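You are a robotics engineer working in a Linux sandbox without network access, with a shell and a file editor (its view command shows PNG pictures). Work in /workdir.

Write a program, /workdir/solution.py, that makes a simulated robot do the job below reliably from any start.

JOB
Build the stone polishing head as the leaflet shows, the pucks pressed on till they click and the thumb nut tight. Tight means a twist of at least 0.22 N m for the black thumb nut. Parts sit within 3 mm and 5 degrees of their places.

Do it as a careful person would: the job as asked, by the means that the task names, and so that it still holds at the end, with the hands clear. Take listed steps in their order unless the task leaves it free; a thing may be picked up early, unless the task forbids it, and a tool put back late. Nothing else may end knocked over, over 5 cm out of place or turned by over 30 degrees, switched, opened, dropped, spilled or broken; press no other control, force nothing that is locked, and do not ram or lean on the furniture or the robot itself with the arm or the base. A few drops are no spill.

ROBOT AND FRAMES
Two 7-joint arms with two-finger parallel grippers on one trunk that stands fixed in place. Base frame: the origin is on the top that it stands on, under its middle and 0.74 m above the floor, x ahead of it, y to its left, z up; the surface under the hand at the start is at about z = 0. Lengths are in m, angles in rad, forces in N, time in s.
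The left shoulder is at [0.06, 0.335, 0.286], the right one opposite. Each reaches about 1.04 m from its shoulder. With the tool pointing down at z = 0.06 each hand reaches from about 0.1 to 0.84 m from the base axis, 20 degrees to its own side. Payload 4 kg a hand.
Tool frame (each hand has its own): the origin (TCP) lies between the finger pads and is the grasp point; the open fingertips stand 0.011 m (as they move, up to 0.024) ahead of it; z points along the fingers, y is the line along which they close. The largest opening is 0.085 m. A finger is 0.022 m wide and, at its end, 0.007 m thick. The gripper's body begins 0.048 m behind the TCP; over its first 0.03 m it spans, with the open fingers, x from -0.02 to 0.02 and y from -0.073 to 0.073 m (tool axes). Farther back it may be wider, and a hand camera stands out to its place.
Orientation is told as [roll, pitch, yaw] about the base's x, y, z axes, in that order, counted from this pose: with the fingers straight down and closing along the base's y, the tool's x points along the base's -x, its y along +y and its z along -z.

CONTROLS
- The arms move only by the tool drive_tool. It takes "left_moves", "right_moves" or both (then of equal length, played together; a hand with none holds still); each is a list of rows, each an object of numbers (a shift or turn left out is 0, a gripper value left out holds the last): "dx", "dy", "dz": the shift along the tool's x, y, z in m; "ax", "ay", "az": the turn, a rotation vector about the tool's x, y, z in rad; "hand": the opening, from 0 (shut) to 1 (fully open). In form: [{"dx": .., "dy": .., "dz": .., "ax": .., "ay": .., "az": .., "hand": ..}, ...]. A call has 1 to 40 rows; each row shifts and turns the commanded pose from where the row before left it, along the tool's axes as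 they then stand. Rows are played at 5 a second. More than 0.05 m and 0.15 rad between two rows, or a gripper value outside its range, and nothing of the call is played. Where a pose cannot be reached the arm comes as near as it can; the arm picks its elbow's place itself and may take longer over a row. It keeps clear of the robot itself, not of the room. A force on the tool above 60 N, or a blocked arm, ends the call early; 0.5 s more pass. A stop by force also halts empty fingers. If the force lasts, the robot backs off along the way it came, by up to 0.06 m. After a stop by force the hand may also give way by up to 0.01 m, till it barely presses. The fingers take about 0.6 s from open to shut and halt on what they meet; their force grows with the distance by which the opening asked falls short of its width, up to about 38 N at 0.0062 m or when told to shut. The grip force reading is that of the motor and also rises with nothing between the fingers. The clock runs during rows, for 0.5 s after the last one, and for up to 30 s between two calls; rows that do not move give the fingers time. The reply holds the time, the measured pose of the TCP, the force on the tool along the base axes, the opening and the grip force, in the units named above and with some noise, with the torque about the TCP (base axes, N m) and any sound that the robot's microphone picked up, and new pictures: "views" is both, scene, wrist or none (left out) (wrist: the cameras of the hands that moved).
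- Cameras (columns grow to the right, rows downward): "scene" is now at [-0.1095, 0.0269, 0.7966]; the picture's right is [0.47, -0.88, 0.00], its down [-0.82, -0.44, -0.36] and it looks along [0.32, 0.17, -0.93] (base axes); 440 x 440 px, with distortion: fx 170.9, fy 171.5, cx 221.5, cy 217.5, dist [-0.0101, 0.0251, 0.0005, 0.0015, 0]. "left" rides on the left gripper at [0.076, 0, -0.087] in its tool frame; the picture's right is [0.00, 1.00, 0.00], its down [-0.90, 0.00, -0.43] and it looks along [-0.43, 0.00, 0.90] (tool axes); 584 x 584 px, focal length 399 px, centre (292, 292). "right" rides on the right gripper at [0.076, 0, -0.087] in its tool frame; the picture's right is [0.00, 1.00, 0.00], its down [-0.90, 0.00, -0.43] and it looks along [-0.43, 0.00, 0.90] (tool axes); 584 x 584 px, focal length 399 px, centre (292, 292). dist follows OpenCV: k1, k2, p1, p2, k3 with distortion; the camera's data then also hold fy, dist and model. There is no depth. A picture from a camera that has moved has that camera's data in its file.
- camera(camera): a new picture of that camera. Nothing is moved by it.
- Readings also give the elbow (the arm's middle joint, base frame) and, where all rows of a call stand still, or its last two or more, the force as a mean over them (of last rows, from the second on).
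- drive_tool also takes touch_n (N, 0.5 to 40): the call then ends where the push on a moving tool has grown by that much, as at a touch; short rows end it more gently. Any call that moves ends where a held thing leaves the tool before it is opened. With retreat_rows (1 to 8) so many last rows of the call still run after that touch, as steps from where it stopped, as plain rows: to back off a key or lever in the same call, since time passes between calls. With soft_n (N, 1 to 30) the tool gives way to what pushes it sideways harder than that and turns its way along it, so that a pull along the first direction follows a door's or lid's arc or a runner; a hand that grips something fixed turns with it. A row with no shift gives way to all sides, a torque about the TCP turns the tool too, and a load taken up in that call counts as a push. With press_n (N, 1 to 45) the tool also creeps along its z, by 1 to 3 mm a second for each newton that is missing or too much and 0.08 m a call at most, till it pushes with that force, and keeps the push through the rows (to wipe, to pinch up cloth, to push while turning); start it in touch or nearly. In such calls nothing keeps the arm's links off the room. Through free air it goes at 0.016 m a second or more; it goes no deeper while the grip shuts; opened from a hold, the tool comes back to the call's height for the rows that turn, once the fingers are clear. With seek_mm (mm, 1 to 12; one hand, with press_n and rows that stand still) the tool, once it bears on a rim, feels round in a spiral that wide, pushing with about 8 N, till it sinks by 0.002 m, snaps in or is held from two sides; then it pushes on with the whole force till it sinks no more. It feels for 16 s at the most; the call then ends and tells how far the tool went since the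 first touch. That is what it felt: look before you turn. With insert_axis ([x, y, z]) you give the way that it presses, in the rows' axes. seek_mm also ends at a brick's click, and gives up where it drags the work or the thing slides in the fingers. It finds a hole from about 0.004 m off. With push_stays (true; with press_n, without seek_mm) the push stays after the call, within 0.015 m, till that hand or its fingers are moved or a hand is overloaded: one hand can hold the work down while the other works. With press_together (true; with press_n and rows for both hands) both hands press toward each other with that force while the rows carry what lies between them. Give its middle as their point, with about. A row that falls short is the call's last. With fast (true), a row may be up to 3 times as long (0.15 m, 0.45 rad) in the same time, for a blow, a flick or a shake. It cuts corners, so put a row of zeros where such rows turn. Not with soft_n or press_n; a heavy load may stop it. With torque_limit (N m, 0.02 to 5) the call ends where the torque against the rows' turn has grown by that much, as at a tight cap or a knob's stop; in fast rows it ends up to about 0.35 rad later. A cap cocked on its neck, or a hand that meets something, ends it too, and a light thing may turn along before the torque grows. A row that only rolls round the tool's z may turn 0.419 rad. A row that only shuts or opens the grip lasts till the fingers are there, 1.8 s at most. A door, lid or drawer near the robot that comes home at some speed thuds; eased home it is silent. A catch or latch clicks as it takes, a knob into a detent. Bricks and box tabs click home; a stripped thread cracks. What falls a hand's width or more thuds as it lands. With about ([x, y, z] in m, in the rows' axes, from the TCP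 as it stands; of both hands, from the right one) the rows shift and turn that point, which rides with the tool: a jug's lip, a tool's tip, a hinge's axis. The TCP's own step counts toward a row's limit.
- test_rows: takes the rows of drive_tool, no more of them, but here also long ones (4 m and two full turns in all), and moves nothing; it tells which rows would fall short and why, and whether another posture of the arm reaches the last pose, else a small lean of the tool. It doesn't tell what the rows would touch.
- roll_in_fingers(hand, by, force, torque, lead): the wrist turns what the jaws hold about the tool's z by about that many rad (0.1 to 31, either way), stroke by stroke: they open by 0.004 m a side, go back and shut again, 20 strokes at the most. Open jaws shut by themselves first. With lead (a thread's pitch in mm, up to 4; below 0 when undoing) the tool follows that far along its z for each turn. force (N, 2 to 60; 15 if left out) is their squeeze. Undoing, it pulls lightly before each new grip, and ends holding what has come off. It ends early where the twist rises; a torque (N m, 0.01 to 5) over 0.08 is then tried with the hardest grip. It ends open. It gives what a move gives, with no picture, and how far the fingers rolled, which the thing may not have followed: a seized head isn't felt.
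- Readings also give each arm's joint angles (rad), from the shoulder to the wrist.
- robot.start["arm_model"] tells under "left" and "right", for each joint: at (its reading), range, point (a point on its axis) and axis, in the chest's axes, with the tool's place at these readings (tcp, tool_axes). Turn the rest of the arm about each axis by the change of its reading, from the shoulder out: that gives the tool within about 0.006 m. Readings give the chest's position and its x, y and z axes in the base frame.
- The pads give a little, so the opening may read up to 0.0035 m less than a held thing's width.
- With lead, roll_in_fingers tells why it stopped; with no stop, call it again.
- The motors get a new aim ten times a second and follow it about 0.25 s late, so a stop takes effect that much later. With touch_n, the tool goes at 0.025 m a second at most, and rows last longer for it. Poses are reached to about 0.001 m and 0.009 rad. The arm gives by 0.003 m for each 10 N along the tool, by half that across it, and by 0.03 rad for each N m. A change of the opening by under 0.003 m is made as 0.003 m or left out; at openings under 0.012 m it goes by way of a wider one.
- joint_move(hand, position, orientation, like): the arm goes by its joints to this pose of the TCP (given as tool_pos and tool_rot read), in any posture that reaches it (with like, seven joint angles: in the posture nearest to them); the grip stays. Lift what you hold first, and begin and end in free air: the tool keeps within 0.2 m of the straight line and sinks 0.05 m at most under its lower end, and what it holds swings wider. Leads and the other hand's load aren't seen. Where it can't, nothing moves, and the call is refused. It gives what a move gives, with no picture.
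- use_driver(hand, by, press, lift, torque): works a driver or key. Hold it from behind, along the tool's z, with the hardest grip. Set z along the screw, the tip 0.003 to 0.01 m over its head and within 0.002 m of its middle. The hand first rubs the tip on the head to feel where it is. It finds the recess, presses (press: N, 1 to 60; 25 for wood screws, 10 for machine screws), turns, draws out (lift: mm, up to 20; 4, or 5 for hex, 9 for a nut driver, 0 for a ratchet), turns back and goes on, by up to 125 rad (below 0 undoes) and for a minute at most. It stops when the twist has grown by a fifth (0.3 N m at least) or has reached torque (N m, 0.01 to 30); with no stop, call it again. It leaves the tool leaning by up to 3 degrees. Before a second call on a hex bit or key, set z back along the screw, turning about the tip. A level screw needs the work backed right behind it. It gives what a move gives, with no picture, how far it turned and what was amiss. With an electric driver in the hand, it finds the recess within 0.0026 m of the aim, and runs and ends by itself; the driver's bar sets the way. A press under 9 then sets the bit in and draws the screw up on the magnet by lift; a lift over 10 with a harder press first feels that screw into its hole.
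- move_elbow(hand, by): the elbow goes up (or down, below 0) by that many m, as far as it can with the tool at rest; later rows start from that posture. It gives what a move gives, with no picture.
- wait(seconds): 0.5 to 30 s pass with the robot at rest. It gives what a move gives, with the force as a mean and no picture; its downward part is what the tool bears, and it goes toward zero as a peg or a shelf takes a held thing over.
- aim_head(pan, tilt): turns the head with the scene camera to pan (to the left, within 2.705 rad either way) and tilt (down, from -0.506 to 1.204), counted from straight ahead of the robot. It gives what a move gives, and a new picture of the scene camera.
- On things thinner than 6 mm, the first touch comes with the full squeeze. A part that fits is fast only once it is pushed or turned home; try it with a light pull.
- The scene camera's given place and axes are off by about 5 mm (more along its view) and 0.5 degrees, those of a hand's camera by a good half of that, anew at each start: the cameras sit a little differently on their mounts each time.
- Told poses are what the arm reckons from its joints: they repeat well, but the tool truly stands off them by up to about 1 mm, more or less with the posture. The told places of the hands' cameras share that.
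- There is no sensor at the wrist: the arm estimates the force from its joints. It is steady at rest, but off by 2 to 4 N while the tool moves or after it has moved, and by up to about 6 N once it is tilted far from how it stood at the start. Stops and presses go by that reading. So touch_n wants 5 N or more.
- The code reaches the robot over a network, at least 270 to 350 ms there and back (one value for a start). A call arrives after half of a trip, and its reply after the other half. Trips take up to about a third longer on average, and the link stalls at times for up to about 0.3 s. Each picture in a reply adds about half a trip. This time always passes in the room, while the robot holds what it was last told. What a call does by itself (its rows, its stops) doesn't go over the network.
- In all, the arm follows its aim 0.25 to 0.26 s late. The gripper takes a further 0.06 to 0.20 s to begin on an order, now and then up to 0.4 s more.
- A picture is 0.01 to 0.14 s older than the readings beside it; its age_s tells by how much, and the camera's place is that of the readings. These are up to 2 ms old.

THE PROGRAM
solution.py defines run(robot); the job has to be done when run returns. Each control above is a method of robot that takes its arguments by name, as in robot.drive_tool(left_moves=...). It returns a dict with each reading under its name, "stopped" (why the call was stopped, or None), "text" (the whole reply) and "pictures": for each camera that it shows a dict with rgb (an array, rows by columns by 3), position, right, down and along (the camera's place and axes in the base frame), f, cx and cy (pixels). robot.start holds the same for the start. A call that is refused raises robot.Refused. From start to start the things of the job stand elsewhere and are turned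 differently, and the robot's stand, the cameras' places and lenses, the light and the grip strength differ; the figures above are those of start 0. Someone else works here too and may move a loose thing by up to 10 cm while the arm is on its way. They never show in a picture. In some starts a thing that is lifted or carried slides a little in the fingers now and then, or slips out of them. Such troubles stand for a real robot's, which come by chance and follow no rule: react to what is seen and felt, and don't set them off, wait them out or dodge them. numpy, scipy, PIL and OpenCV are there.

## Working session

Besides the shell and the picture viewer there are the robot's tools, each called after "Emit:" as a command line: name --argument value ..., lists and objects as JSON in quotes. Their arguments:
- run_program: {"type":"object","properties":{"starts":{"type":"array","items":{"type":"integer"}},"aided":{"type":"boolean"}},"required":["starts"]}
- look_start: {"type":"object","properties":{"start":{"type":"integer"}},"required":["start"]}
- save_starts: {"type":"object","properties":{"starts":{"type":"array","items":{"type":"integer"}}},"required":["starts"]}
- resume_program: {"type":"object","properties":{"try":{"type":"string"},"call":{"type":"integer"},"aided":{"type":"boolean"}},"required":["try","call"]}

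Start 0 reads:
clock: 0.0
left_tool_pos: [0.4203, 0.1854, 0.3137]
left_tool_rot: [0.0, 0.0, -0.002]
left_ft_force: [0.0, 0.0, 0.0]
left_torque: [0.0, 0.0, 0.0]
left_grip_width: 0.0851
left_finger_force: 0.1
left_joint angles: [-0.059, 0.243, -0.557, 1.599, 0.131, 1.337, 2.627]
left_elbow: [0.1569, 0.3419, 0.6951]
right_tool_pos: [0.4944, -0.2281, 0.2925]
right_tool_rot: [0.0, -0.002, -0.002]
right_ft_force: [0.0, 0.0, 0.0]
right_torque: [0.0, 0.0, 0.0]
right_grip_width: 0.0851
right_finger_force: 0.1
right_joint angles: [-0.44, 0.578, -1.138, 1.461, 0.525, 1.433, 2.435]
right_elbow: [0.2592, -0.434, 0.641]
chest position: [0.0003, -0.0, 0.2858]
chest axes: [[1.0, -0.0004, 0.0], [0.0004, 1.0, 0.0], [0.0, 0.0, 1.0]]
head pan, tilt: [0.489, 1.201]
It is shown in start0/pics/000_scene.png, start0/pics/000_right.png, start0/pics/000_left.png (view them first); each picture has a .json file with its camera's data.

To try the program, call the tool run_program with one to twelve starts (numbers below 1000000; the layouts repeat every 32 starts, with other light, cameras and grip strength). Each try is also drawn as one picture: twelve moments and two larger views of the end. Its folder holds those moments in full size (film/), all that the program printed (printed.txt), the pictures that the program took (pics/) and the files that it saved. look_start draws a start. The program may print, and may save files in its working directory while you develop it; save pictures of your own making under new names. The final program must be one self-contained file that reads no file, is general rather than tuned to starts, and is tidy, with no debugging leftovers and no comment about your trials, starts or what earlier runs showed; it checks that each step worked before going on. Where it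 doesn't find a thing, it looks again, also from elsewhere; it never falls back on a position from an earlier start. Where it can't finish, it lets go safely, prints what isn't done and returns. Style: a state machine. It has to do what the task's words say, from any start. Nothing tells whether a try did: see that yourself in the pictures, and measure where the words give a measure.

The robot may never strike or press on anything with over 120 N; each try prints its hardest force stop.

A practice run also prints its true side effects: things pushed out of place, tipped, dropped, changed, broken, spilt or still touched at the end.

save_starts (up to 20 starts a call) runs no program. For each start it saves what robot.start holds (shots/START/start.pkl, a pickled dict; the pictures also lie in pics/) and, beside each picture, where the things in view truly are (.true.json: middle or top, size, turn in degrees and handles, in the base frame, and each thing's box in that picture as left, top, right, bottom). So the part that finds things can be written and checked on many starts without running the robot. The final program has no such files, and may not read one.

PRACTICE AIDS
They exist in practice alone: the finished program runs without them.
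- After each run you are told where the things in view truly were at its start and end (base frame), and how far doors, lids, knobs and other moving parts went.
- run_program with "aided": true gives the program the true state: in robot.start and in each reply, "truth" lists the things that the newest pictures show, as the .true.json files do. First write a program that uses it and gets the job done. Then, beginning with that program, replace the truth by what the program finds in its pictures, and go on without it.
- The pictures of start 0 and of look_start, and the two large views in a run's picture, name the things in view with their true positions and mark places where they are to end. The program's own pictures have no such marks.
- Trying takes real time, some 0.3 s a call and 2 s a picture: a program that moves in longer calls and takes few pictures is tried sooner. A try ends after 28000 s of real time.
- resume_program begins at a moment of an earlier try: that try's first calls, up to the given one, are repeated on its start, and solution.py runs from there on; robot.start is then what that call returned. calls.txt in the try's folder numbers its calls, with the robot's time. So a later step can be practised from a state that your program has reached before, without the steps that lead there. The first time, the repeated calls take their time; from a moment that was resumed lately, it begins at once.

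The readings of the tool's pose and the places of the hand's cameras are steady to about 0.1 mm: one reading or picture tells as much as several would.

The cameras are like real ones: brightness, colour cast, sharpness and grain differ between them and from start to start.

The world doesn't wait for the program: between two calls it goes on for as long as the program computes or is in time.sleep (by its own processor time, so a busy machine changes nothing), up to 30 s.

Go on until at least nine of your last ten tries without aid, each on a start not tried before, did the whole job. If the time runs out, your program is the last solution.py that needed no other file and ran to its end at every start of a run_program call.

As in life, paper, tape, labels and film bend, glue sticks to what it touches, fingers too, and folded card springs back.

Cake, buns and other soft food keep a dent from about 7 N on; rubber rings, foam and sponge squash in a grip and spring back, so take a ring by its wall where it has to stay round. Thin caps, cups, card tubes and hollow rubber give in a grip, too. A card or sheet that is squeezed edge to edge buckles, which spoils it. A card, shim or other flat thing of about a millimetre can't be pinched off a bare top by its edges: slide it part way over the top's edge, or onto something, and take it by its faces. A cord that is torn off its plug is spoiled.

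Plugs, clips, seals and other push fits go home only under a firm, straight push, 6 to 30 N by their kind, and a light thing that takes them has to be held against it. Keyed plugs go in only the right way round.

```bash
cd /workdir; ls -laR . | head -50; cat start0/pics/*.json; nproc; free -g; python3 -c "import cv2, scipy, numpy; print(cv2.__version__, scipy.__version__, numpy.__version__)"
```

```text
.:
total 16
drwxr-xr-x  4 agent agent 4096 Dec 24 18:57 .
drwxr-xr-x 22 root  root  4096 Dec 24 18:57 ..
drwxr-xr-x  2 agent agent 4096 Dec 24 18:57 pics
drwxr-xr-x  3 agent agent 4096 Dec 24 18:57 start0

./pics:
total 8
drwxr-xr-x 2 agent agent 4096 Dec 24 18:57 .
drwxr-xr-x 4 agent agent 4096 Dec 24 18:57 ..

./start0:
total 12
drwxr-xr-x 3 agent agent 4096 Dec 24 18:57 .
drwxr-xr-x 4 agent agent 4096 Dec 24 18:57 ..
drwxr-xr-x 2 agent agent 4096 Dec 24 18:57 pics

./start0/pics:
total 1236
drwxr-xr-x 2 agent agent   4096 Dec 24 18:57 .
drwxr-xr-x 3 agent agent   4096 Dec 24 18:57 ..
-rw-r--r-- 1 agent agent    196 Jan  1  1970 000_left.json
-rw-r--r-- 1 agent agent 455527 Jan  1  1970 000_left.png
-rw-r--r-- 1 agent agent    198 Jan  1  1970 000_right.json
-rw-r--r-- 1 agent agent 503601 Jan  1  1970 000_right.png
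-rw-r--r-- 1 agent agent    272 Jan  1  1970 000_scene.json
-rw-r--r-- 1 agent agent 280453 Jan  1  1970 000_scene.png
{"position": [0.3442, 0.1851, 0.4005], "right": [0.0021, 1.0, 0.0008], "down": [0.9024, -0.0023, 0.4309], "along": [0.4309, -0.0003, -0.9024], "f": 398.6, "cx": 292.0, "cy": 292.0, "age_s": 0.028}{"position": [0.4184, -0.2279, 0.3783], "right": [0.0033, 1.0, -0.0002], "down": [0.9015, -0.0029, 0.4329], "along": [0.4329, -0.0016, -0.9015], "f": 398.6, "cx": 292.0, "cy": 292.0, "age_s": 0.024}{"position": [-0.1095, 0.0269, 0.7966], "right": [0.4691, -0.8832, 0.0], "down": [-0.8231, -0.4372, -0.3624], "along": [0.32, 0.17, -0.932], "f": 170.9, "cx": 221.5, "cy": 217.5, "fy": 171.5, "dist": [-0.0101, 0.0251, 0.0005, 0.0015, 0], "model": "radial", "age_s": 0.027}2
               total        used        free      shared  buff/cache   available
Mem:               3           0           3           0           0           3
Swap:              0           0           0
4.12.0 1.16.1 2.3.5
```

View /workdir/start0/pics/000_scene.png

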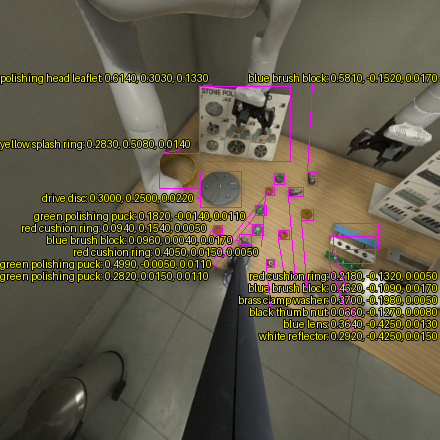

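View /workdir/start0/pics/000_right.png

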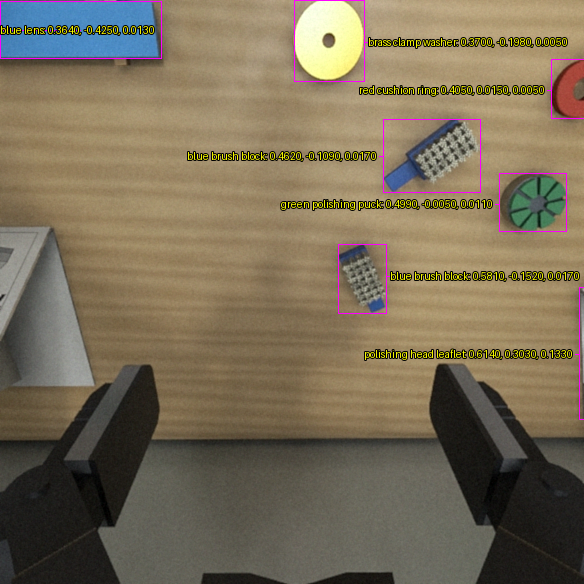

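View /workdir/start0/pics/000_left.png

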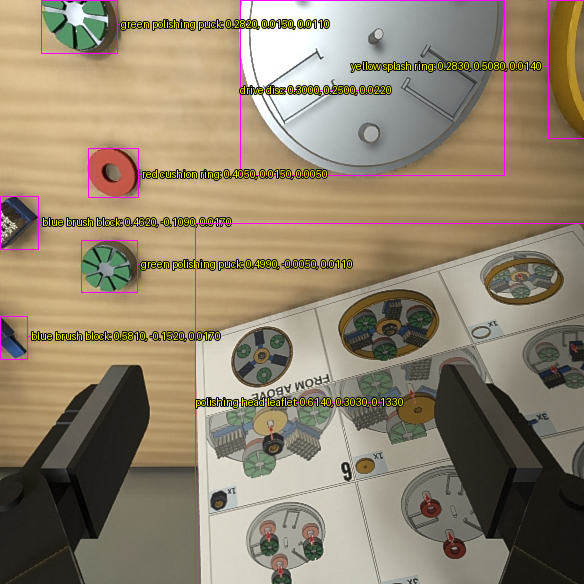

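Emit:
save_starts --starts '[0,1,2,3,4,5,6,7,8,9,10,11,12,13,14,15]'

```text
shots/0: start.pkl, pics/000_scene.true.json, pics/000_right.true.json, pics/000_left.true.json
shots/1: start.pkl, pics/000_scene.true.json, pics/000_right.true.json, pics/000_left.true.json
shots/2: start.pkl, pics/000_scene.true.json, pics/000_right.true.json, pics/000_left.true.json
shots/3: start.pkl, pics/000_scene.true.json, pics/000_right.true.json, pics/000_left.true.json
shots/4: start.pkl, pics/000_scene.true.json, pics/000_right.true.json, pics/000_left.true.json
shots/5: start.pkl, pics/000_scene.true.json, pics/000_right.true.json, pics/000_left.true.json
shots/6: start.pkl, pics/000_scene.true.json, pics/000_right.true.json, pics/000_left.true.json
shots/7: start.pkl, pics/000_scene.true.json, pics/000_right.true.json, pics/000_left.true.json
shots/8: start.pkl, pics/000_scene.true.json, pics/000_right.true.json, pics/000_left.true.json
shots/9: start.pkl, pics/000_scene.true.json, pics/000_right.true.json, pics/000_left.true.json
shots/10: start.pkl, pics/000_scene.true.json, pics/000_right.true.json, pics/000_left.true.json
shots/11: start.pkl, pics/000_scene.true.json, pics/000_right.true.json, pics/000_left.true.json
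shots/12: start.pkl, pics/000_scene.true.json, pics/000_right.true.json, pics/000_left.true.json
shots/13: start.pkl, pics/000_scene.true.json, pics/000_right.true.json, pics/000_left.true.json
shots/14: start.pkl, pics/000_scene.true.json, pics/000_right.true.json, pics/000_left.true.json
shots/15: start.pkl, pics/000_scene.true.json, pics/000_right.true.json, pics/000_left.true.json
```

Emit:
look_start --start 1

```text
clock: 0.0
left_tool_pos: [0.4073, 0.6325, 0.2758]
left_tool_rot: [0.0, 0.0, 0.0]
left_ft_force: [0.0, 0.0, 0.0]
left_torque: [0.0, 0.0, 0.0]
left_grip_width: 0.0852
left_finger_force: 0.1
left_joint angles: [-0.709, 0.387, 0.017, 1.473, -0.007, 1.281, -2.414]
left_elbow: [0.1769, 0.4381, 0.675]
right_tool_pos: [0.3762, 0.002, 0.2424]
right_tool_rot: [0.0, 0.0, 0.0]
right_ft_force: [0.0, 0.0, 0.0]
right_torque: [0.0, 0.0, 0.0]
right_grip_width: 0.0852
right_finger_force: 0.0
right_joint angles: [0.78, 0.412, -0.04, 1.55, 0.017, 1.18, 2.32]
right_elbow: [0.183, -0.216, 0.672]
chest position: [-0.0001, -0.0, 0.2858]
chest axes: [[1.0, -0.0004, 0.0], [0.0004, 1.0, 0.0], [0.0, 0.0, 1.0]]
head pan, tilt: [0.628, 1.103]
pictures: runs/002_start1/pics/000_scene.png, runs/002_start1/pics/000_right.png, runs/002_start1/pics/000_left.png
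```

```bash
cd /workdir; ls -R shots/0 runs; for c in scene right left; do cat shots/0/pics/000_$c.true.json; echo; done; python3 -c "
import pickle
s=pickle.load(open('shots/0/start.pkl','rb'))
for k,v in s.items():
    if k=='pictures':
        for c,p in v.items(): print(c,{a:(b if a!='rgb' else b.shape) for a,b in p.items()})
    else: print(k,repr(v))
"
```

```text
runs:
002_start1

runs/002_start1:
pics

runs/002_start1/pics:
000_left.json
000_left.png
000_right.json
000_right.png
000_scene.json
000_scene.png

shots/0:
pics
start.pkl

shots/0/pics:
000_left.json
000_left.png
000_left.true.json
000_right.json
000_right.png
000_right.true.json
000_scene.json
000_scene.png
000_scene.true.json
{"time_s": 0.0, "things": [{"name": "drive disc", "centre": [0.3, 0.25, 0.022], "size": [0.216, 0.216, 0.043], "yaw": -89.0, "tilt": 0, "foot_top_z": [0.0, 0.043], "box": [200, 171, 241, 207]}, {"name": "red cushion ring", "centre": [0.405, 0.015, 0.005], "size": [0.044, 0.044, 0.01], "yaw": 39.0, "tilt": 0, "foot_top_z": [0.0, 0.01], "box": [265, 187, 274, 195]}, {"name": "red cushion ring", "centre": [0.094, 0.154, 0.005], "size": [0.044, 0.044, 0.01], "yaw": 42.0, "tilt": 0, "foot_top_z": [0.0, 0.01], "box": [213, 225, 222, 234]}, {"name": "red cushion ring", "centre": [0.218, -0.132, 0.005], "size": [0.044, 0.044, 0.01], "yaw": 33.0, "tilt": 0, "foot_top_z": [0.0, 0.01], "box": [278, 230, 289, 239]}, {"name": "blue brush block", "centre": [0.462, -0.109, 0.017], "size": [0.075, 0.028, 0.034], "yaw": 128.0, "tilt": 0, "foot_top_z": [0.0, 0.034], "box": [288, 187, 303, 196]}, {"name": "blue brush block", "centre": [0.096, 0.004, 0.017], "size": [0.075, 0.028, 0.034], "yaw": 57.0, "tilt": 0, "foot_top_z": [0.0, 0.034], "box": [239, 234, 251, 244]}, {"name": "blue brush block",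 "centre": [0.581, -0.152, 0.017], "size": [0.075, 0.028, 0.034], "yaw": -154.0, "tilt": 0, "foot_top_z": [0.0, 0.034], "box": [307, 172, 317, 185]}, {"name": "brass clamp washer", "centre": [0.37, -0.198, 0.005], "size": [0.056, 0.056, 0.009], "yaw": -111.0, "tilt": 0, "foot_top_z": [0.0, 0.009], "box": [301, 209, 313, 220]}, {"name": "yellow splash ring", "centre": [0.283, 0.508, 0.014], "size": [0.214, 0.214, 0.028], "yaw": -82.0, "tilt": 0, "foot_top_z": [0.0, 0.028], "box": [159, 153, 197, 188]}, {"name": "green polishing puck", "centre": [0.182, -0.014, 0.011], "size": [0.05, 0.05, 0.022], "yaw": 93.0, "tilt": 0, "foot_top_z": [0.0, 0.022], "box": [252, 224, 263, 235]}, {"name": "green polishing puck", "centre": [0.499, -0.005, 0.011], "size": [0.05, 0.05, 0.022], "yaw": -142.0, "tilt": 0, "foot_top_z": [0.0, 0.022], "box": [274, 173, 284, 184]}, {"name": "green polishing puck", "centre": [0.282, 0.015, 0.011], "size": [0.05, 0.05, 0.022], "yaw": -166.0, "tilt": 0, "foot_top_z": [0.0, 0.022], "box": [255, 205, 266, 215]}, {"name": "black thumb nut", "centre": [0.066, -0.127, 0.008], "size": [0.034, 0.034, 0.016], "yaw": 76.0, "tilt": 0, "foot_top_z": [0.0, 0.016], "box": [266, 259, 274, 267]}, {"name": "polishing head leaflet", "centre": [0.614, 0.303, 0.133], "size": [0.42, 0.193, 0.265], "yaw": -71.0, "tilt": 0, "foot_top_z": [0.0, 0.265], "box": [199, 86, 290, 161]}, {"name": "blue lens", "centre": [0.364, -0.425, 0.013], "size": [0.186, 0.036, 0.006], "yaw": -90.0, "tilt": 0, "foot_top_z": [0.01, 0.016], "box": [333, 223, 378, 249]}, {"name": "white reflector", "centre": [0.292, -0.425, 0.015], "size": [0.186, 0.036, 0.01], "yaw": -90.0, "tilt": 0, "foot_top_z": [0.01, 0.02], "box": [329, 236, 375, 263]}]}
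{"time_s": 0.0, "things": [{"name": "drive disc", "centre": [0.3, 0.25, 0.022], "size": [0.216, 0.216, 0.043], "yaw": -89.0, "tilt": 0, "foot_top_z": [0.0, 0.043]}, {"name": "red cushion ring", "centre": [0.405, 0.015, 0.005], "size": [0.044, 0.044, 0.01], "yaw": 39.0, "tilt": 0, "foot_top_z": [0.0, 0.01], "box": [551, 59, 584, 118]}, {"name": "red cushion ring", "centre": [0.094, 0.154, 0.005], "size": [0.044, 0.044, 0.01], "yaw": 42.0, "tilt": 0, "foot_top_z": [0.0, 0.01]}, {"name": "red cushion ring", "centre": [0.218, -0.132, 0.005], "size": [0.044, 0.044, 0.01], "yaw": 33.0, "tilt": 0, "foot_top_z": [0.0, 0.01]}, {"name": "blue brush block", "centre": [0.462, -0.109, 0.017], "size": [0.075, 0.028, 0.034], "yaw": 128.0, "tilt": 0, "foot_top_z": [0.0, 0.034], "box": [383, 119, 480, 192]}, {"name": "blue brush block", "centre": [0.096, 0.004, 0.017], "size": [0.075, 0.028, 0.034], "yaw": 57.0, "tilt": 0, "foot_top_z": [0.0, 0.034]}, {"name": "blue brush block", "centre": [0.581, -0.152, 0.017], "size": [0.075, 0.028, 0.034], "yaw": -154.0, "tilt": 0, "foot_top_z": [0.0, 0.034], "box": [338, 244, 386, 313]}, {"name": "brass clamp washer", "centre": [0.37, -0.198, 0.005], "size": [0.056, 0.056, 0.009], "yaw": -111.0, "tilt": 0, "foot_top_z": [0.0, 0.009], "box": [294, 0, 364, 81]}, {"name": "yellow splash ring", "centre": [0.283, 0.508, 0.014], "size": [0.214, 0.214, 0.028], "yaw": -82.0, "tilt": 0, "foot_top_z": [0.0, 0.028]}, {"name": "green polishing puck", "centre": [0.182, -0.014, 0.011], "size": [0.05, 0.05, 0.022], "yaw": 93.0, "tilt": 0, "foot_top_z": [0.0, 0.022]}, {"name": "green polishing puck", "centre": [0.499, -0.005, 0.011], "size": [0.05, 0.05, 0.022], "yaw": -142.0, "tilt": 0, "foot_top_z": [0.0, 0.022], "box": [499, 173, 566, 231]}, {"name": "green polishing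 puck", "centre": [0.282, 0.015, 0.011], "size": [0.05, 0.05, 0.022], "yaw": -166.0, "tilt": 0, "foot_top_z": [0.0, 0.022]}, {"name": "black thumb nut", "centre": [0.066, -0.127, 0.008], "size": [0.034, 0.034, 0.016], "yaw": 76.0, "tilt": 0, "foot_top_z": [0.0, 0.016]}, {"name": "polishing head leaflet", "centre": [0.614, 0.303, 0.133], "size": [0.42, 0.193, 0.265], "yaw": -71.0, "tilt": 0, "foot_top_z": [0.0, 0.265], "box": [579, 287, 584, 419]}, {"name": "blue lens", "centre": [0.364, -0.425, 0.013], "size": [0.186, 0.036, 0.006], "yaw": -90.0, "tilt": 0, "foot_top_z": [0.01, 0.016], "box": [0, 1, 161, 58]}, {"name": "white reflector", "centre": [0.292, -0.425, 0.015], "size": [0.186, 0.036, 0.01], "yaw": -90.0, "tilt": 0, "foot_top_z": [0.01, 0.02]}]}
{"time_s": 0.0, "things": [{"name": "drive disc", "centre": [0.3, 0.25, 0.022], "size": [0.216, 0.216, 0.043], "yaw": -89.0, "tilt": 0, "foot_top_z": [0.0, 0.043], "box": [240, 0, 504, 175]}, {"name": "red cushion ring", "centre": [0.405, 0.015, 0.005], "size": [0.044, 0.044, 0.01], "yaw": 39.0, "tilt": 0, "foot_top_z": [0.0, 0.01], "box": [88, 148, 138, 197]}, {"name": "red cushion ring", "centre": [0.094, 0.154, 0.005], "size": [0.044, 0.044, 0.01], "yaw": 42.0, "tilt": 0, "foot_top_z": [0.0, 0.01]}, {"name": "red cushion ring", "centre": [0.218, -0.132, 0.005], "size": [0.044, 0.044, 0.01], "yaw": 33.0, "tilt": 0, "foot_top_z": [0.0, 0.01]}, {"name": "blue brush block", "centre": [0.462, -0.109, 0.017], "size": [0.075, 0.028, 0.034], "yaw": 128.0, "tilt": 0, "foot_top_z": [0.0, 0.034], "box": [0, 196, 38, 249]}, {"name": "blue brush block", "centre": [0.096, 0.004, 0.017], "size": [0.075, 0.028, 0.034], "yaw": 57.0, "tilt": 0, "foot_top_z": [0.0, 0.034]}, {"name": "blue brush block", "centre": [0.581, -0.152, 0.017],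 "size": [0.075, 0.028, 0.034], "yaw": -154.0, "tilt": 0, "foot_top_z": [0.0, 0.034], "box": [0, 316, 27, 359]}, {"name": "brass clamp washer", "centre": [0.37, -0.198, 0.005], "size": [0.056, 0.056, 0.009], "yaw": -111.0, "tilt": 0, "foot_top_z": [0.0, 0.009]}, {"name": "yellow splash ring", "centre": [0.283, 0.508, 0.014], "size": [0.214, 0.214, 0.028], "yaw": -82.0, "tilt": 0, "foot_top_z": [0.0, 0.028], "box": [548, 0, 584, 138]}, {"name": "green polishing puck", "centre": [0.182, -0.014, 0.011], "size": [0.05, 0.05, 0.022], "yaw": 93.0, "tilt": 0, "foot_top_z": [0.0, 0.022]}, {"name": "green polishing puck", "centre": [0.499, -0.005, 0.011], "size": [0.05, 0.05, 0.022], "yaw": -142.0, "tilt": 0, "foot_top_z": [0.0, 0.022], "box": [81, 240, 137, 292]}, {"name": "green polishing puck", "centre": [0.282, 0.015, 0.011], "size": [0.05, 0.05, 0.022], "yaw": -166.0, "tilt": 0, "foot_top_z": [0.0, 0.022], "box": [41, 0, 117, 53]}, {"name": "black thumb nut", "centre": [0.066, -0.127, 0.008], "size": [0.034, 0.034, 0.016], "yaw": 76.0, "tilt": 0, "foot_top_z": [0.0, 0.016]}, {"name": "polishing head leaflet", "centre": [0.614, 0.303, 0.133], "size": [0.42, 0.193, 0.265], "yaw": -71.0, "tilt": 0, "foot_top_z": [0.0, 0.265], "box": [195, 223, 584, 584]}, {"name": "blue lens", "centre": [0.364, -0.425, 0.013], "size": [0.186, 0.036, 0.006], "yaw": -90.0, "tilt": 0, "foot_top_z": [0.01, 0.016]}, {"name": "white reflector", "centre": [0.292, -0.425, 0.015], "size": [0.186, 0.036, 0.01], "yaw": -90.0, "tilt": 0, "foot_top_z": [0.01, 0.02]}]}
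stopped None
text 'clock: 0.0\nleft_tool_pos: [0.4203, 0.1854, 0.3137]\nleft_tool_rot: [0.0, 0.0, -0.002]\nleft_ft_force: [0.0, 0.0, 0.0]\nleft_torque: [0.0, 0.0, 0.0]\nleft_grip_width: 0.0851\nleft_finger_force: 0.1\nleft_joint angles: [-0.059, 0.243, -0.557, 1.599, 0.131, 1.337, 2.627]\nleft_elbow: [0.1569, 0.3419, 0.6951]\nright_tool_pos: [0.4944, -0.2281, 0.2925]\nright_tool_rot: [0.0, -0.002, -0.002]\nright_ft_force: [0.0, 0.0, 0.0]\nright_torque: [0.0, 0.0, 0.0]\nright_grip_width: 0.0851\nright_finger_force: 0.1\nright_joint angles: [-0.44, 0.578, -1.138, 1.461, 0.525, 1.433, 2.435]\nright_elbow: [0.2592, -0.434, 0.641]\nchest position: [0.0003, -0.0, 0.2858]\nchest axes: [[1.0, -0.0004, 0.0], [0.0004, 1.0, 0.0], [0.0, 0.0, 1.0]]\nhead pan, tilt: [0.489, 1.201]'
clock 0.0
left_tool_pos [0.4203, 0.1854, 0.3137]
left_tool_rot [0.0, 0.0, -0.002]
left_ft_force [0.0, 0.0, 0.0]
left_torque [0.0, 0.0, 0.0]
left_grip_width 0.0851
left_finger_force 0.1
left_joint angles [-0.059, 0.243, -0.557, 1.599, 0.131, 1.337, 2.627]
left_elbow [0.1569, 0.3419, 0.6951]
right_tool_pos [0.4944, -0.2281, 0.2925]
right_tool_rot [0.0, -0.002, -0.002]
right_ft_force [0.0, 0.0, 0.0]
right_torque [0.0, 0.0, 0.0]
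right_grip_width 0.0851
right_finger_force 0.1
right_joint angles [-0.44, 0.578, -1.138, 1.461, 0.525, 1.433, 2.435]
right_elbow [0.2592, -0.434, 0.641]
chest position [0.0003, -0.0, 0.2858]
chest axes [[1.0, -0.0004, 0.0], [0.0004, 1.0, 0.0], [0.0, 0.0, 1.0]]
head pan, tilt [0.489, 1.201]
scene {'position': array([-0.1095,  0.0269,  0.7966]), 'right': array([ 0.4691, -0.8832,  0.    ]), 'down': array([-0.8231, -0.4372, -0.3624]), 'along': array([ 0.32 ,  0.17 , -0.932]), 'f': 170.9, 'cx': 221.5, 'cy': 217.5, 'fy': 171.5, 'dist': array([-0.0101,  0.0251,  0.0005,  0.0015,  0.    ]), 'model': 'radial', 'age_s': 0.027, 'rgb': (440, 440, 3)}
right {'position': array([ 0.4184, -0.2279,  0.3783]), 'right': array([ 3.3e-03,  1.0e+00, -2.0e-04]), 'down': array([ 0.9015, -0.0029,  0.4329]), 'along': array([ 0.4329, -0.0016, -0.9015]), 'f': 398.6, 'cx': 292.0, 'cy': 292.0, 'age_s': 0.024, 'rgb': (584, 584, 3)}
left {'position': array([0.3442, 0.1851, 0.4005]), 'right': array([2.1e-03, 1.0e+00, 8.0e-04]), 'down': array([ 0.9024, -0.0023,  0.4309]), 'along': array([ 4.309e-01, -3.000e-04, -9.024e-01]), 'f': 398.6, 'cx': 292.0, 'cy': 292.0, 'age_s': 0.028, 'rgb': (584, 584, 3)}
arm_model {'left': {'at': [-0.05847, 0.24243, -0.55693, 1.59925, 0.13142, 1.3371, 2.62655], 'range': [[-3.05433, 3.05433], [-2.19911, 2.19911], [-3.05433, 3.05433], [0.03491, 2.53073], [-3.05433, 3.05433], [-2.04204, 2.04204], [-3.05433, 3.05433]], 'point': [[0.06, 0.33, -0.1283], [0.0597, 0.3354, 0.0], [0.1097, 0.3447, 0.2043], [0.1572, 0.342, 0.4093], [0.3307, 0.2365, 0.3619], [0.4202, 0.1855, 0.3374], [0.4202, 0.1854, 0.1699]], 'axis': [[0.0, 0.0, -1.0], [-0.0584, 0.9983, 0.0], [0.2397, 0.014, 0.9708], [0.4626, 0.8774, -0.1269], [0.8464, -0.4797, -0.2313], [0.4932, 0.8699, 0.0005], [0.0004, 0.0004, -1.0]],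 'slides': [False, False, False, False, False, False, False], 'tcp': [0.4203, 0.1855, 0.0279], 'tool_axes': [[-1.0, 0.0008, -0.0004], [0.0008, 1.0, 0.0004], [0.0004, 0.0004, -1.0]]}, 'right': {'at': [-0.44035, 0.57788, -1.13761, 1.46067, 0.52604, 1.43274, 2.43543], 'range': [[-3.05433, 3.05433], [-2.19911, 2.19911], [-3.05433, 3.05433], [0.03491, 2.53073], [-3.05433, 3.05433], [-2.04204, 2.04204], [-3.05433, 3.05433]], 'point': [[0.06, -0.33, -0.1283], [0.0577, -0.3349, 0.0], [0.1589, -0.3896, 0.1763], [0.2597, -0.4341, 0.3556], [0.4138, -0.2959, 0.3305], [0.4936, -0.2278, 0.3161], [0.4939, -0.2278, 0.1486]], 'axis': [[0.0, 0.0, 1.0], [0.4263, 0.9046, 0.0], [-0.4941, 0.2328, -0.8376], [-0.5088, 0.7038, 0.4958], [-0.755, -0.6415, 0.1359], [-0.6477, 0.7619, -0.0019], [-0.0025, 0.0003, 1.0]], 'slides': [False, False, False, False, False, False, False], 'tcp': [0.4943, -0.2278, 0.0066], 'tool_axes': [[-1.0, 0.0015, -0.0025], [0.0015, 1.0, -0.0003], [0.0025, -0.0003, -1.0]]}}
```

View /workdir/runs/002_start1/pics/000_scene.png

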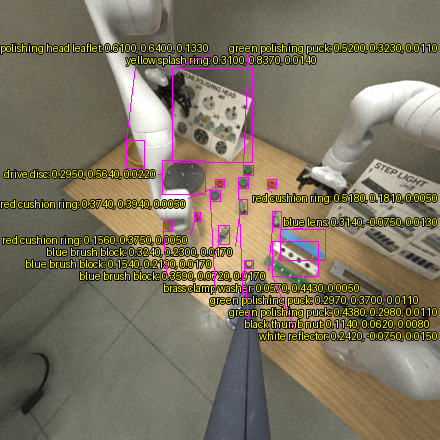

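Emit:
save_starts --starts '[16,17,18,19,20,21,22,23,24,25,26,27,28,29,30,31]'

```text
shots/16: start.pkl, pics/000_scene.true.json, pics/000_right.true.json, pics/000_left.true.json
shots/17: start.pkl, pics/000_scene.true.json, pics/000_right.true.json, pics/000_left.true.json
shots/18: start.pkl, pics/000_scene.true.json, pics/000_right.true.json, pics/000_left.true.json
shots/19: start.pkl, pics/000_scene.true.json, pics/000_right.true.json, pics/000_left.true.json
shots/20: start.pkl, pics/000_scene.true.json, pics/000_right.true.json, pics/000_left.true.json
shots/21: start.pkl, pics/000_scene.true.json, pics/000_right.true.json, pics/000_left.true.json
shots/22: start.pkl, pics/000_scene.true.json, pics/000_right.true.json, pics/000_left.true.json
shots/23: start.pkl, pics/000_scene.true.json, pics/000_right.true.json, pics/000_left.true.json
shots/24: start.pkl, pics/000_scene.true.json, pics/000_right.true.json, pics/000_left.true.json
shots/25: start.pkl, pics/000_scene.true.json, pics/000_right.true.json, pics/000_left.true.json
shots/26: start.pkl, pics/000_scene.true.json, pics/000_right.true.json, pics/000_left.true.json
shots/27: start.pkl, pics/000_scene.true.json, pics/000_right.true.json, pics/000_left.true.json
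shots/28: start.pkl, pics/000_scene.true.json, pics/000_right.true.json, pics/000_left.true.json
shots/29: start.pkl, pics/000_scene.true.json, pics/000_right.true.json, pics/000_left.true.json
shots/30: start.pkl, pics/000_scene.true.json, pics/000_right.true.json, pics/000_left.true.json
shots/31: start.pkl, pics/000_scene.true.json, pics/000_right.true.json, pics/000_left.true.json
```

```bash
cd /workdir; mkdir -p dev; cat > dev/layouts.py <<'E'
import json,pickle,numpy as np,cv2
ims=[]
for s in range(32):
    t=json.load(open(f'shots/{s}/pics/000_scene.true.json'))['things']
    st=pickle.load(open(f'shots/{s}/start.pkl','rb'))
    im=np.full((260,480,3),255,np.uint8)
    sc=220
    P=lambda x,y:(int(240-y*sc),int(220-x*sc))
    cv2.circle(im,P(0,0),4,(0,0,0),-1)
    cv2.circle(im,P(0.06,0.335),4,(0,0,0),1);cv2.circle(im,P(0.06,-0.335),4,(0,0,0),1)
    for h in('left','right'):
        p=st[h+'_tool_pos'];cv2.drawMarker(im,P(p[0],p[1]),(255,0,255))
    d=[x for x in t if x['name']=='drive disc'][0]
    l=[x for x in t if 'leaflet' in x['name']][0]
    y=[x for x in t if 'splash' in x['name']][0]
    print(s,len(t),'disc',d['centre'],d['yaw'],'leaf',l['centre'][:2],l['yaw'],'ring',y['centre'][:2],[(x['name'],x['centre'][:2]) for x in t if x['name'] not in('drive disc','red cushion ring','blue brush block','brass clamp washer','yellow splash ring','green polishing puck','black thumb nut','polishing head leaflet')], st['head pan, tilt'])
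    for x in t:
        c=x['centre'];n=x['name']
        col={'red':(0,0,255),'blu':(255,0,0),'bra':(0,160,200),'yel':(0,200,255),'gre':(0,160,0),'bla':(0,0,0)}.get(n[:3],(128,128,128))
        if abs(x['size'][0]-x['size'][1])<0.003: cv2.circle(im,P(*c[:2]),int(x['size'][0]/2*sc),col,2)
        else:
            a=np.radians(x['yaw']);u=np.array([np.cos(a),np.sin(a)]);v=np.array([-u[1],u[0]])
            pts=[P(*(np.array(c[:2])+i*u*x['size'][0]/2+j*v*x['size'][1]/2)) for i,j in((1,1),(1,-1),(-1,-1),(-1,1))]
            cv2.polylines(im,[np.array(pts)],True,col,2)
    cv2.putText(im,str(s),(5,20),0,0.7,(0,0,0),2);cv2.rectangle(im,(0,0),(479,259),(0,0,0))
    ims.append(im)
for k in range(2):
  cv2.imwrite(f'dev/lay{k}.png',np.vstack([np.hstack(ims[k*16+i*4:k*16+i*4+4]) for i in range(4)]))
sc=[cv2.imread(f'shots/{s}/pics/000_scene.png') for s in range(32)]
for k in range(2):
  cv2.imwrite(f'dev/sc{k}.png',np.vstack([np.hstack(sc[k*16+i*4:k*16+i*4+4]) for i in range(4)]))
E
python3 dev/layouts.py
```

```text
0 16 disc [0.3, 0.25, 0.022] -89.0 leaf [0.614, 0.303] -71.0 ring [0.283, 0.508] [('blue lens', [0.364, -0.425]), ('white reflector', [0.292, -0.425])] [0.489, 1.201]
1 16 disc [0.295, 0.564, 0.022] -91.0 leaf [0.61, 0.64] -90.0 ring [0.31, 0.837] [('blue lens', [0.314, -0.075]), ('white reflector', [0.242, -0.075])] [0.628, 1.103]
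2 14 disc [0.486, 0.104, 0.022] 94.0 leaf [0.537, -0.31] -173.0 ring [0.735, 0.133] [] [0.136, 1.0]
3 16 disc [0.323, 0.149, 0.022] -85.0 leaf [0.635, 0.212] -100.0 ring [0.322, 0.429] [('blue lens', [0.364, -0.525]), ('white reflector', [0.292, -0.525])] [0.176, 1.018]
4 16 disc [0.335, 0.373, 0.022] 98.0 leaf [0.622, 0.222] -78.0 ring [0.332, 0.625] [('blue lens', [0.364, -0.325]), ('white reflector', [0.292, -0.325])] [0.524, 0.963]
5 14 disc [0.51, 0.05, 0.022] 94.0 leaf [0.533, -0.284] 178.0 ring [0.795, 0.068] [] [0.002, 1.066]
6 15 disc [0.233, 0.386, 0.022] -90.0 leaf [0.551, 0.423] -94.0 ring [0.304, 0.652] [('blue lens', [0.314, -0.275])] [0.511, 1.124]
7 16 disc [0.34, 0.583, 0.022] 179.0 leaf [0.65, 0.553] -81.0 ring [0.293, 0.833] [('blue lens', [0.364, -0.125]), ('white reflector', [0.292, -0.125]), ('parts rest', [0.292, -0.125])] [0.557, 1.016]
8 15 disc [0.352, 0.214, 0.022] -84.0 leaf [0.646, 0.302] -90.0 ring [0.295, 0.483] [('blue lens', [0.364, -0.425])] [0.361, 1.115]
9 14 disc [0.429, 0.229, 0.022] -121.0 leaf [0.538, -0.054] -134.0 ring [0.627, 0.404] [] [0.253, 1.112]
10 16 disc [0.291, 0.55, 0.022] -18.0 leaf [0.557, 0.479] -90.0 ring [0.348, 0.85] [('blue lens', [0.314, -0.125]), ('white reflector', [0.242, -0.125])] [0.651, 0.956]
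11 16 disc [0.244, 0.584, 0.022] -93.0 leaf [0.576, 0.525] -93.0 ring [0.189, 0.885] [('blue lens', [0.314, -0.075]), ('white reflector', [0.242, -0.075]), ('parts rest', [0.242, -0.075])] [0.901, 0.979]
12 16 disc [0.244, 0.426, 0.022] -94.0 leaf [0.581, 0.519] -71.0 ring [0.249, 0.734] [('blue lens', [0.364, -0.225]), ('white reflector', [0.292, -0.225])] [0.611, 1.169]
13 16 disc [0.333, 0.648, 0.022] -18.0 leaf [0.648, 0.58] -88.0 ring [0.302, 0.956] [('blue lens', [0.364, -0.025]), ('white reflector', [0.292, -0.025]), ('parts rest', [0.292, -0.025])] [0.815, 0.981]
14 15 disc [0.26, 0.27, 0.022] -90.0 leaf [0.61, 0.318] -93.0 ring [0.126, 0.57] [('blue lens', [0.314, -0.375])] [0.426, 1.201]
15 14 disc [0.31, 0.12, 0.022] -90.0 leaf [0.642, 0.075] -95.0 ring [0.329, 0.396] [] [0.211, 1.169]
16 16 disc [0.374, 0.309, 0.022] -176.0 leaf [0.653, 0.318] -101.0 ring [0.254, 0.592] [('blue lens', [0.364, -0.325]), ('white reflector', [0.292, -0.325])] [0.466, 1.201]
17 16 disc [0.263, 0.545, 0.022] 1.0 leaf [0.661, 0.538] -98.0 ring [0.361, 0.806] [('blue lens', [0.364, -0.125]), ('white reflector', [0.292, -0.125])] [0.674, 1.04]
18 16 disc [0.332, 0.121, 0.022] 159.0 leaf [0.628, 0.066] -84.0 ring [0.286, 0.439] [('blue lens', [0.364, -0.525]), ('white reflector', [0.292, -0.525])] [0.302, 1.161]
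19 16 disc [0.247, 0.522, 0.022] -94.0 leaf [0.607, 0.534] -84.0 ring [0.307, 0.853] [('blue lens', [0.314, -0.125]), ('white reflector', [0.242, -0.125])] [0.639, 1.138]
20 15 disc [0.334, 0.241, 0.022] -87.0 leaf [0.651, 0.177] -82.0 ring [0.28, 0.531] [('blue lens', [0.364, -0.425])] [0.358, 1.129]
21 16 disc [0.249, 0.459, 0.022] -88.0 leaf [0.587, 0.538] -96.0 ring [0.175, 0.751] [('blue lens', [0.314, -0.175]), ('white reflector', [0.242, -0.175]), ('parts rest', [0.242, -0.175])] [0.815, 1.134]
22 14 disc [0.476, 0.03, 0.022] -179.0 leaf [0.591, -0.252] 171.0 ring [0.723, 0.133] [] [-0.051, 1.075]
23 16 disc [0.354, 0.474, 0.022] -94.0 leaf [0.636, 0.428] -91.0 ring [0.242, 0.764] [('blue lens', [0.364, -0.175]), ('white reflector', [0.292, -0.175])] [0.572, 0.942]
24 16 disc [0.323, 0.448, 0.022] -93.0 leaf [0.641, 0.315] -81.0 ring [0.273, 0.741] [('blue lens', [0.364, -0.225]), ('white reflector', [0.292, -0.225])] [0.688, 0.988]
25 16 disc [0.302, 0.434, 0.022] -93.0 leaf [0.641, 0.412] -90.0 ring [0.359, 0.736] [('blue lens', [0.364, -0.225]), ('white reflector', [0.292, -0.225])] [0.571, 1.201]
26 14 disc [0.439, -0.015, 0.022] -16.0 leaf [0.466, -0.317] -174.0 ring [0.739, -0.008] [] [0.159, 1.052]
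27 14 disc [0.183, 0.15, 0.022] -95.0 leaf [0.658, 0.09] -85.0 ring [0.398, 0.413] [] [0.161, 1.075]
28 16 disc [0.31, 0.614, 0.022] -95.0 leaf [0.61, 0.716] -103.0 ring [0.26, 0.903] [('blue lens', [0.364, -0.025]), ('white reflector', [0.292, -0.025]), ('parts rest', [0.292, -0.025]), ('green lamp board', [0.22, -0.025])] [0.869, 1.105]
29 14 disc [0.347, 0.117, 0.022] -16.0 leaf [0.618, 0.196] -85.0 ring [0.269, 0.41] [] [0.211, 1.138]
30 15 disc [0.242, 0.266, 0.022] -86.0 leaf [0.568, 0.262] -91.0 ring [0.168, 0.543] [('blue lens', [0.314, -0.375])] [0.492, 1.105]
31 16 disc [0.271, 0.134, 0.022] -83.0 leaf [0.636, 0.165] -90.0 ring [0.266, 0.437] [('blue lens', [0.364, -0.525]), ('white reflector', [0.292, -0.525])] [0.213, 1.201]
```

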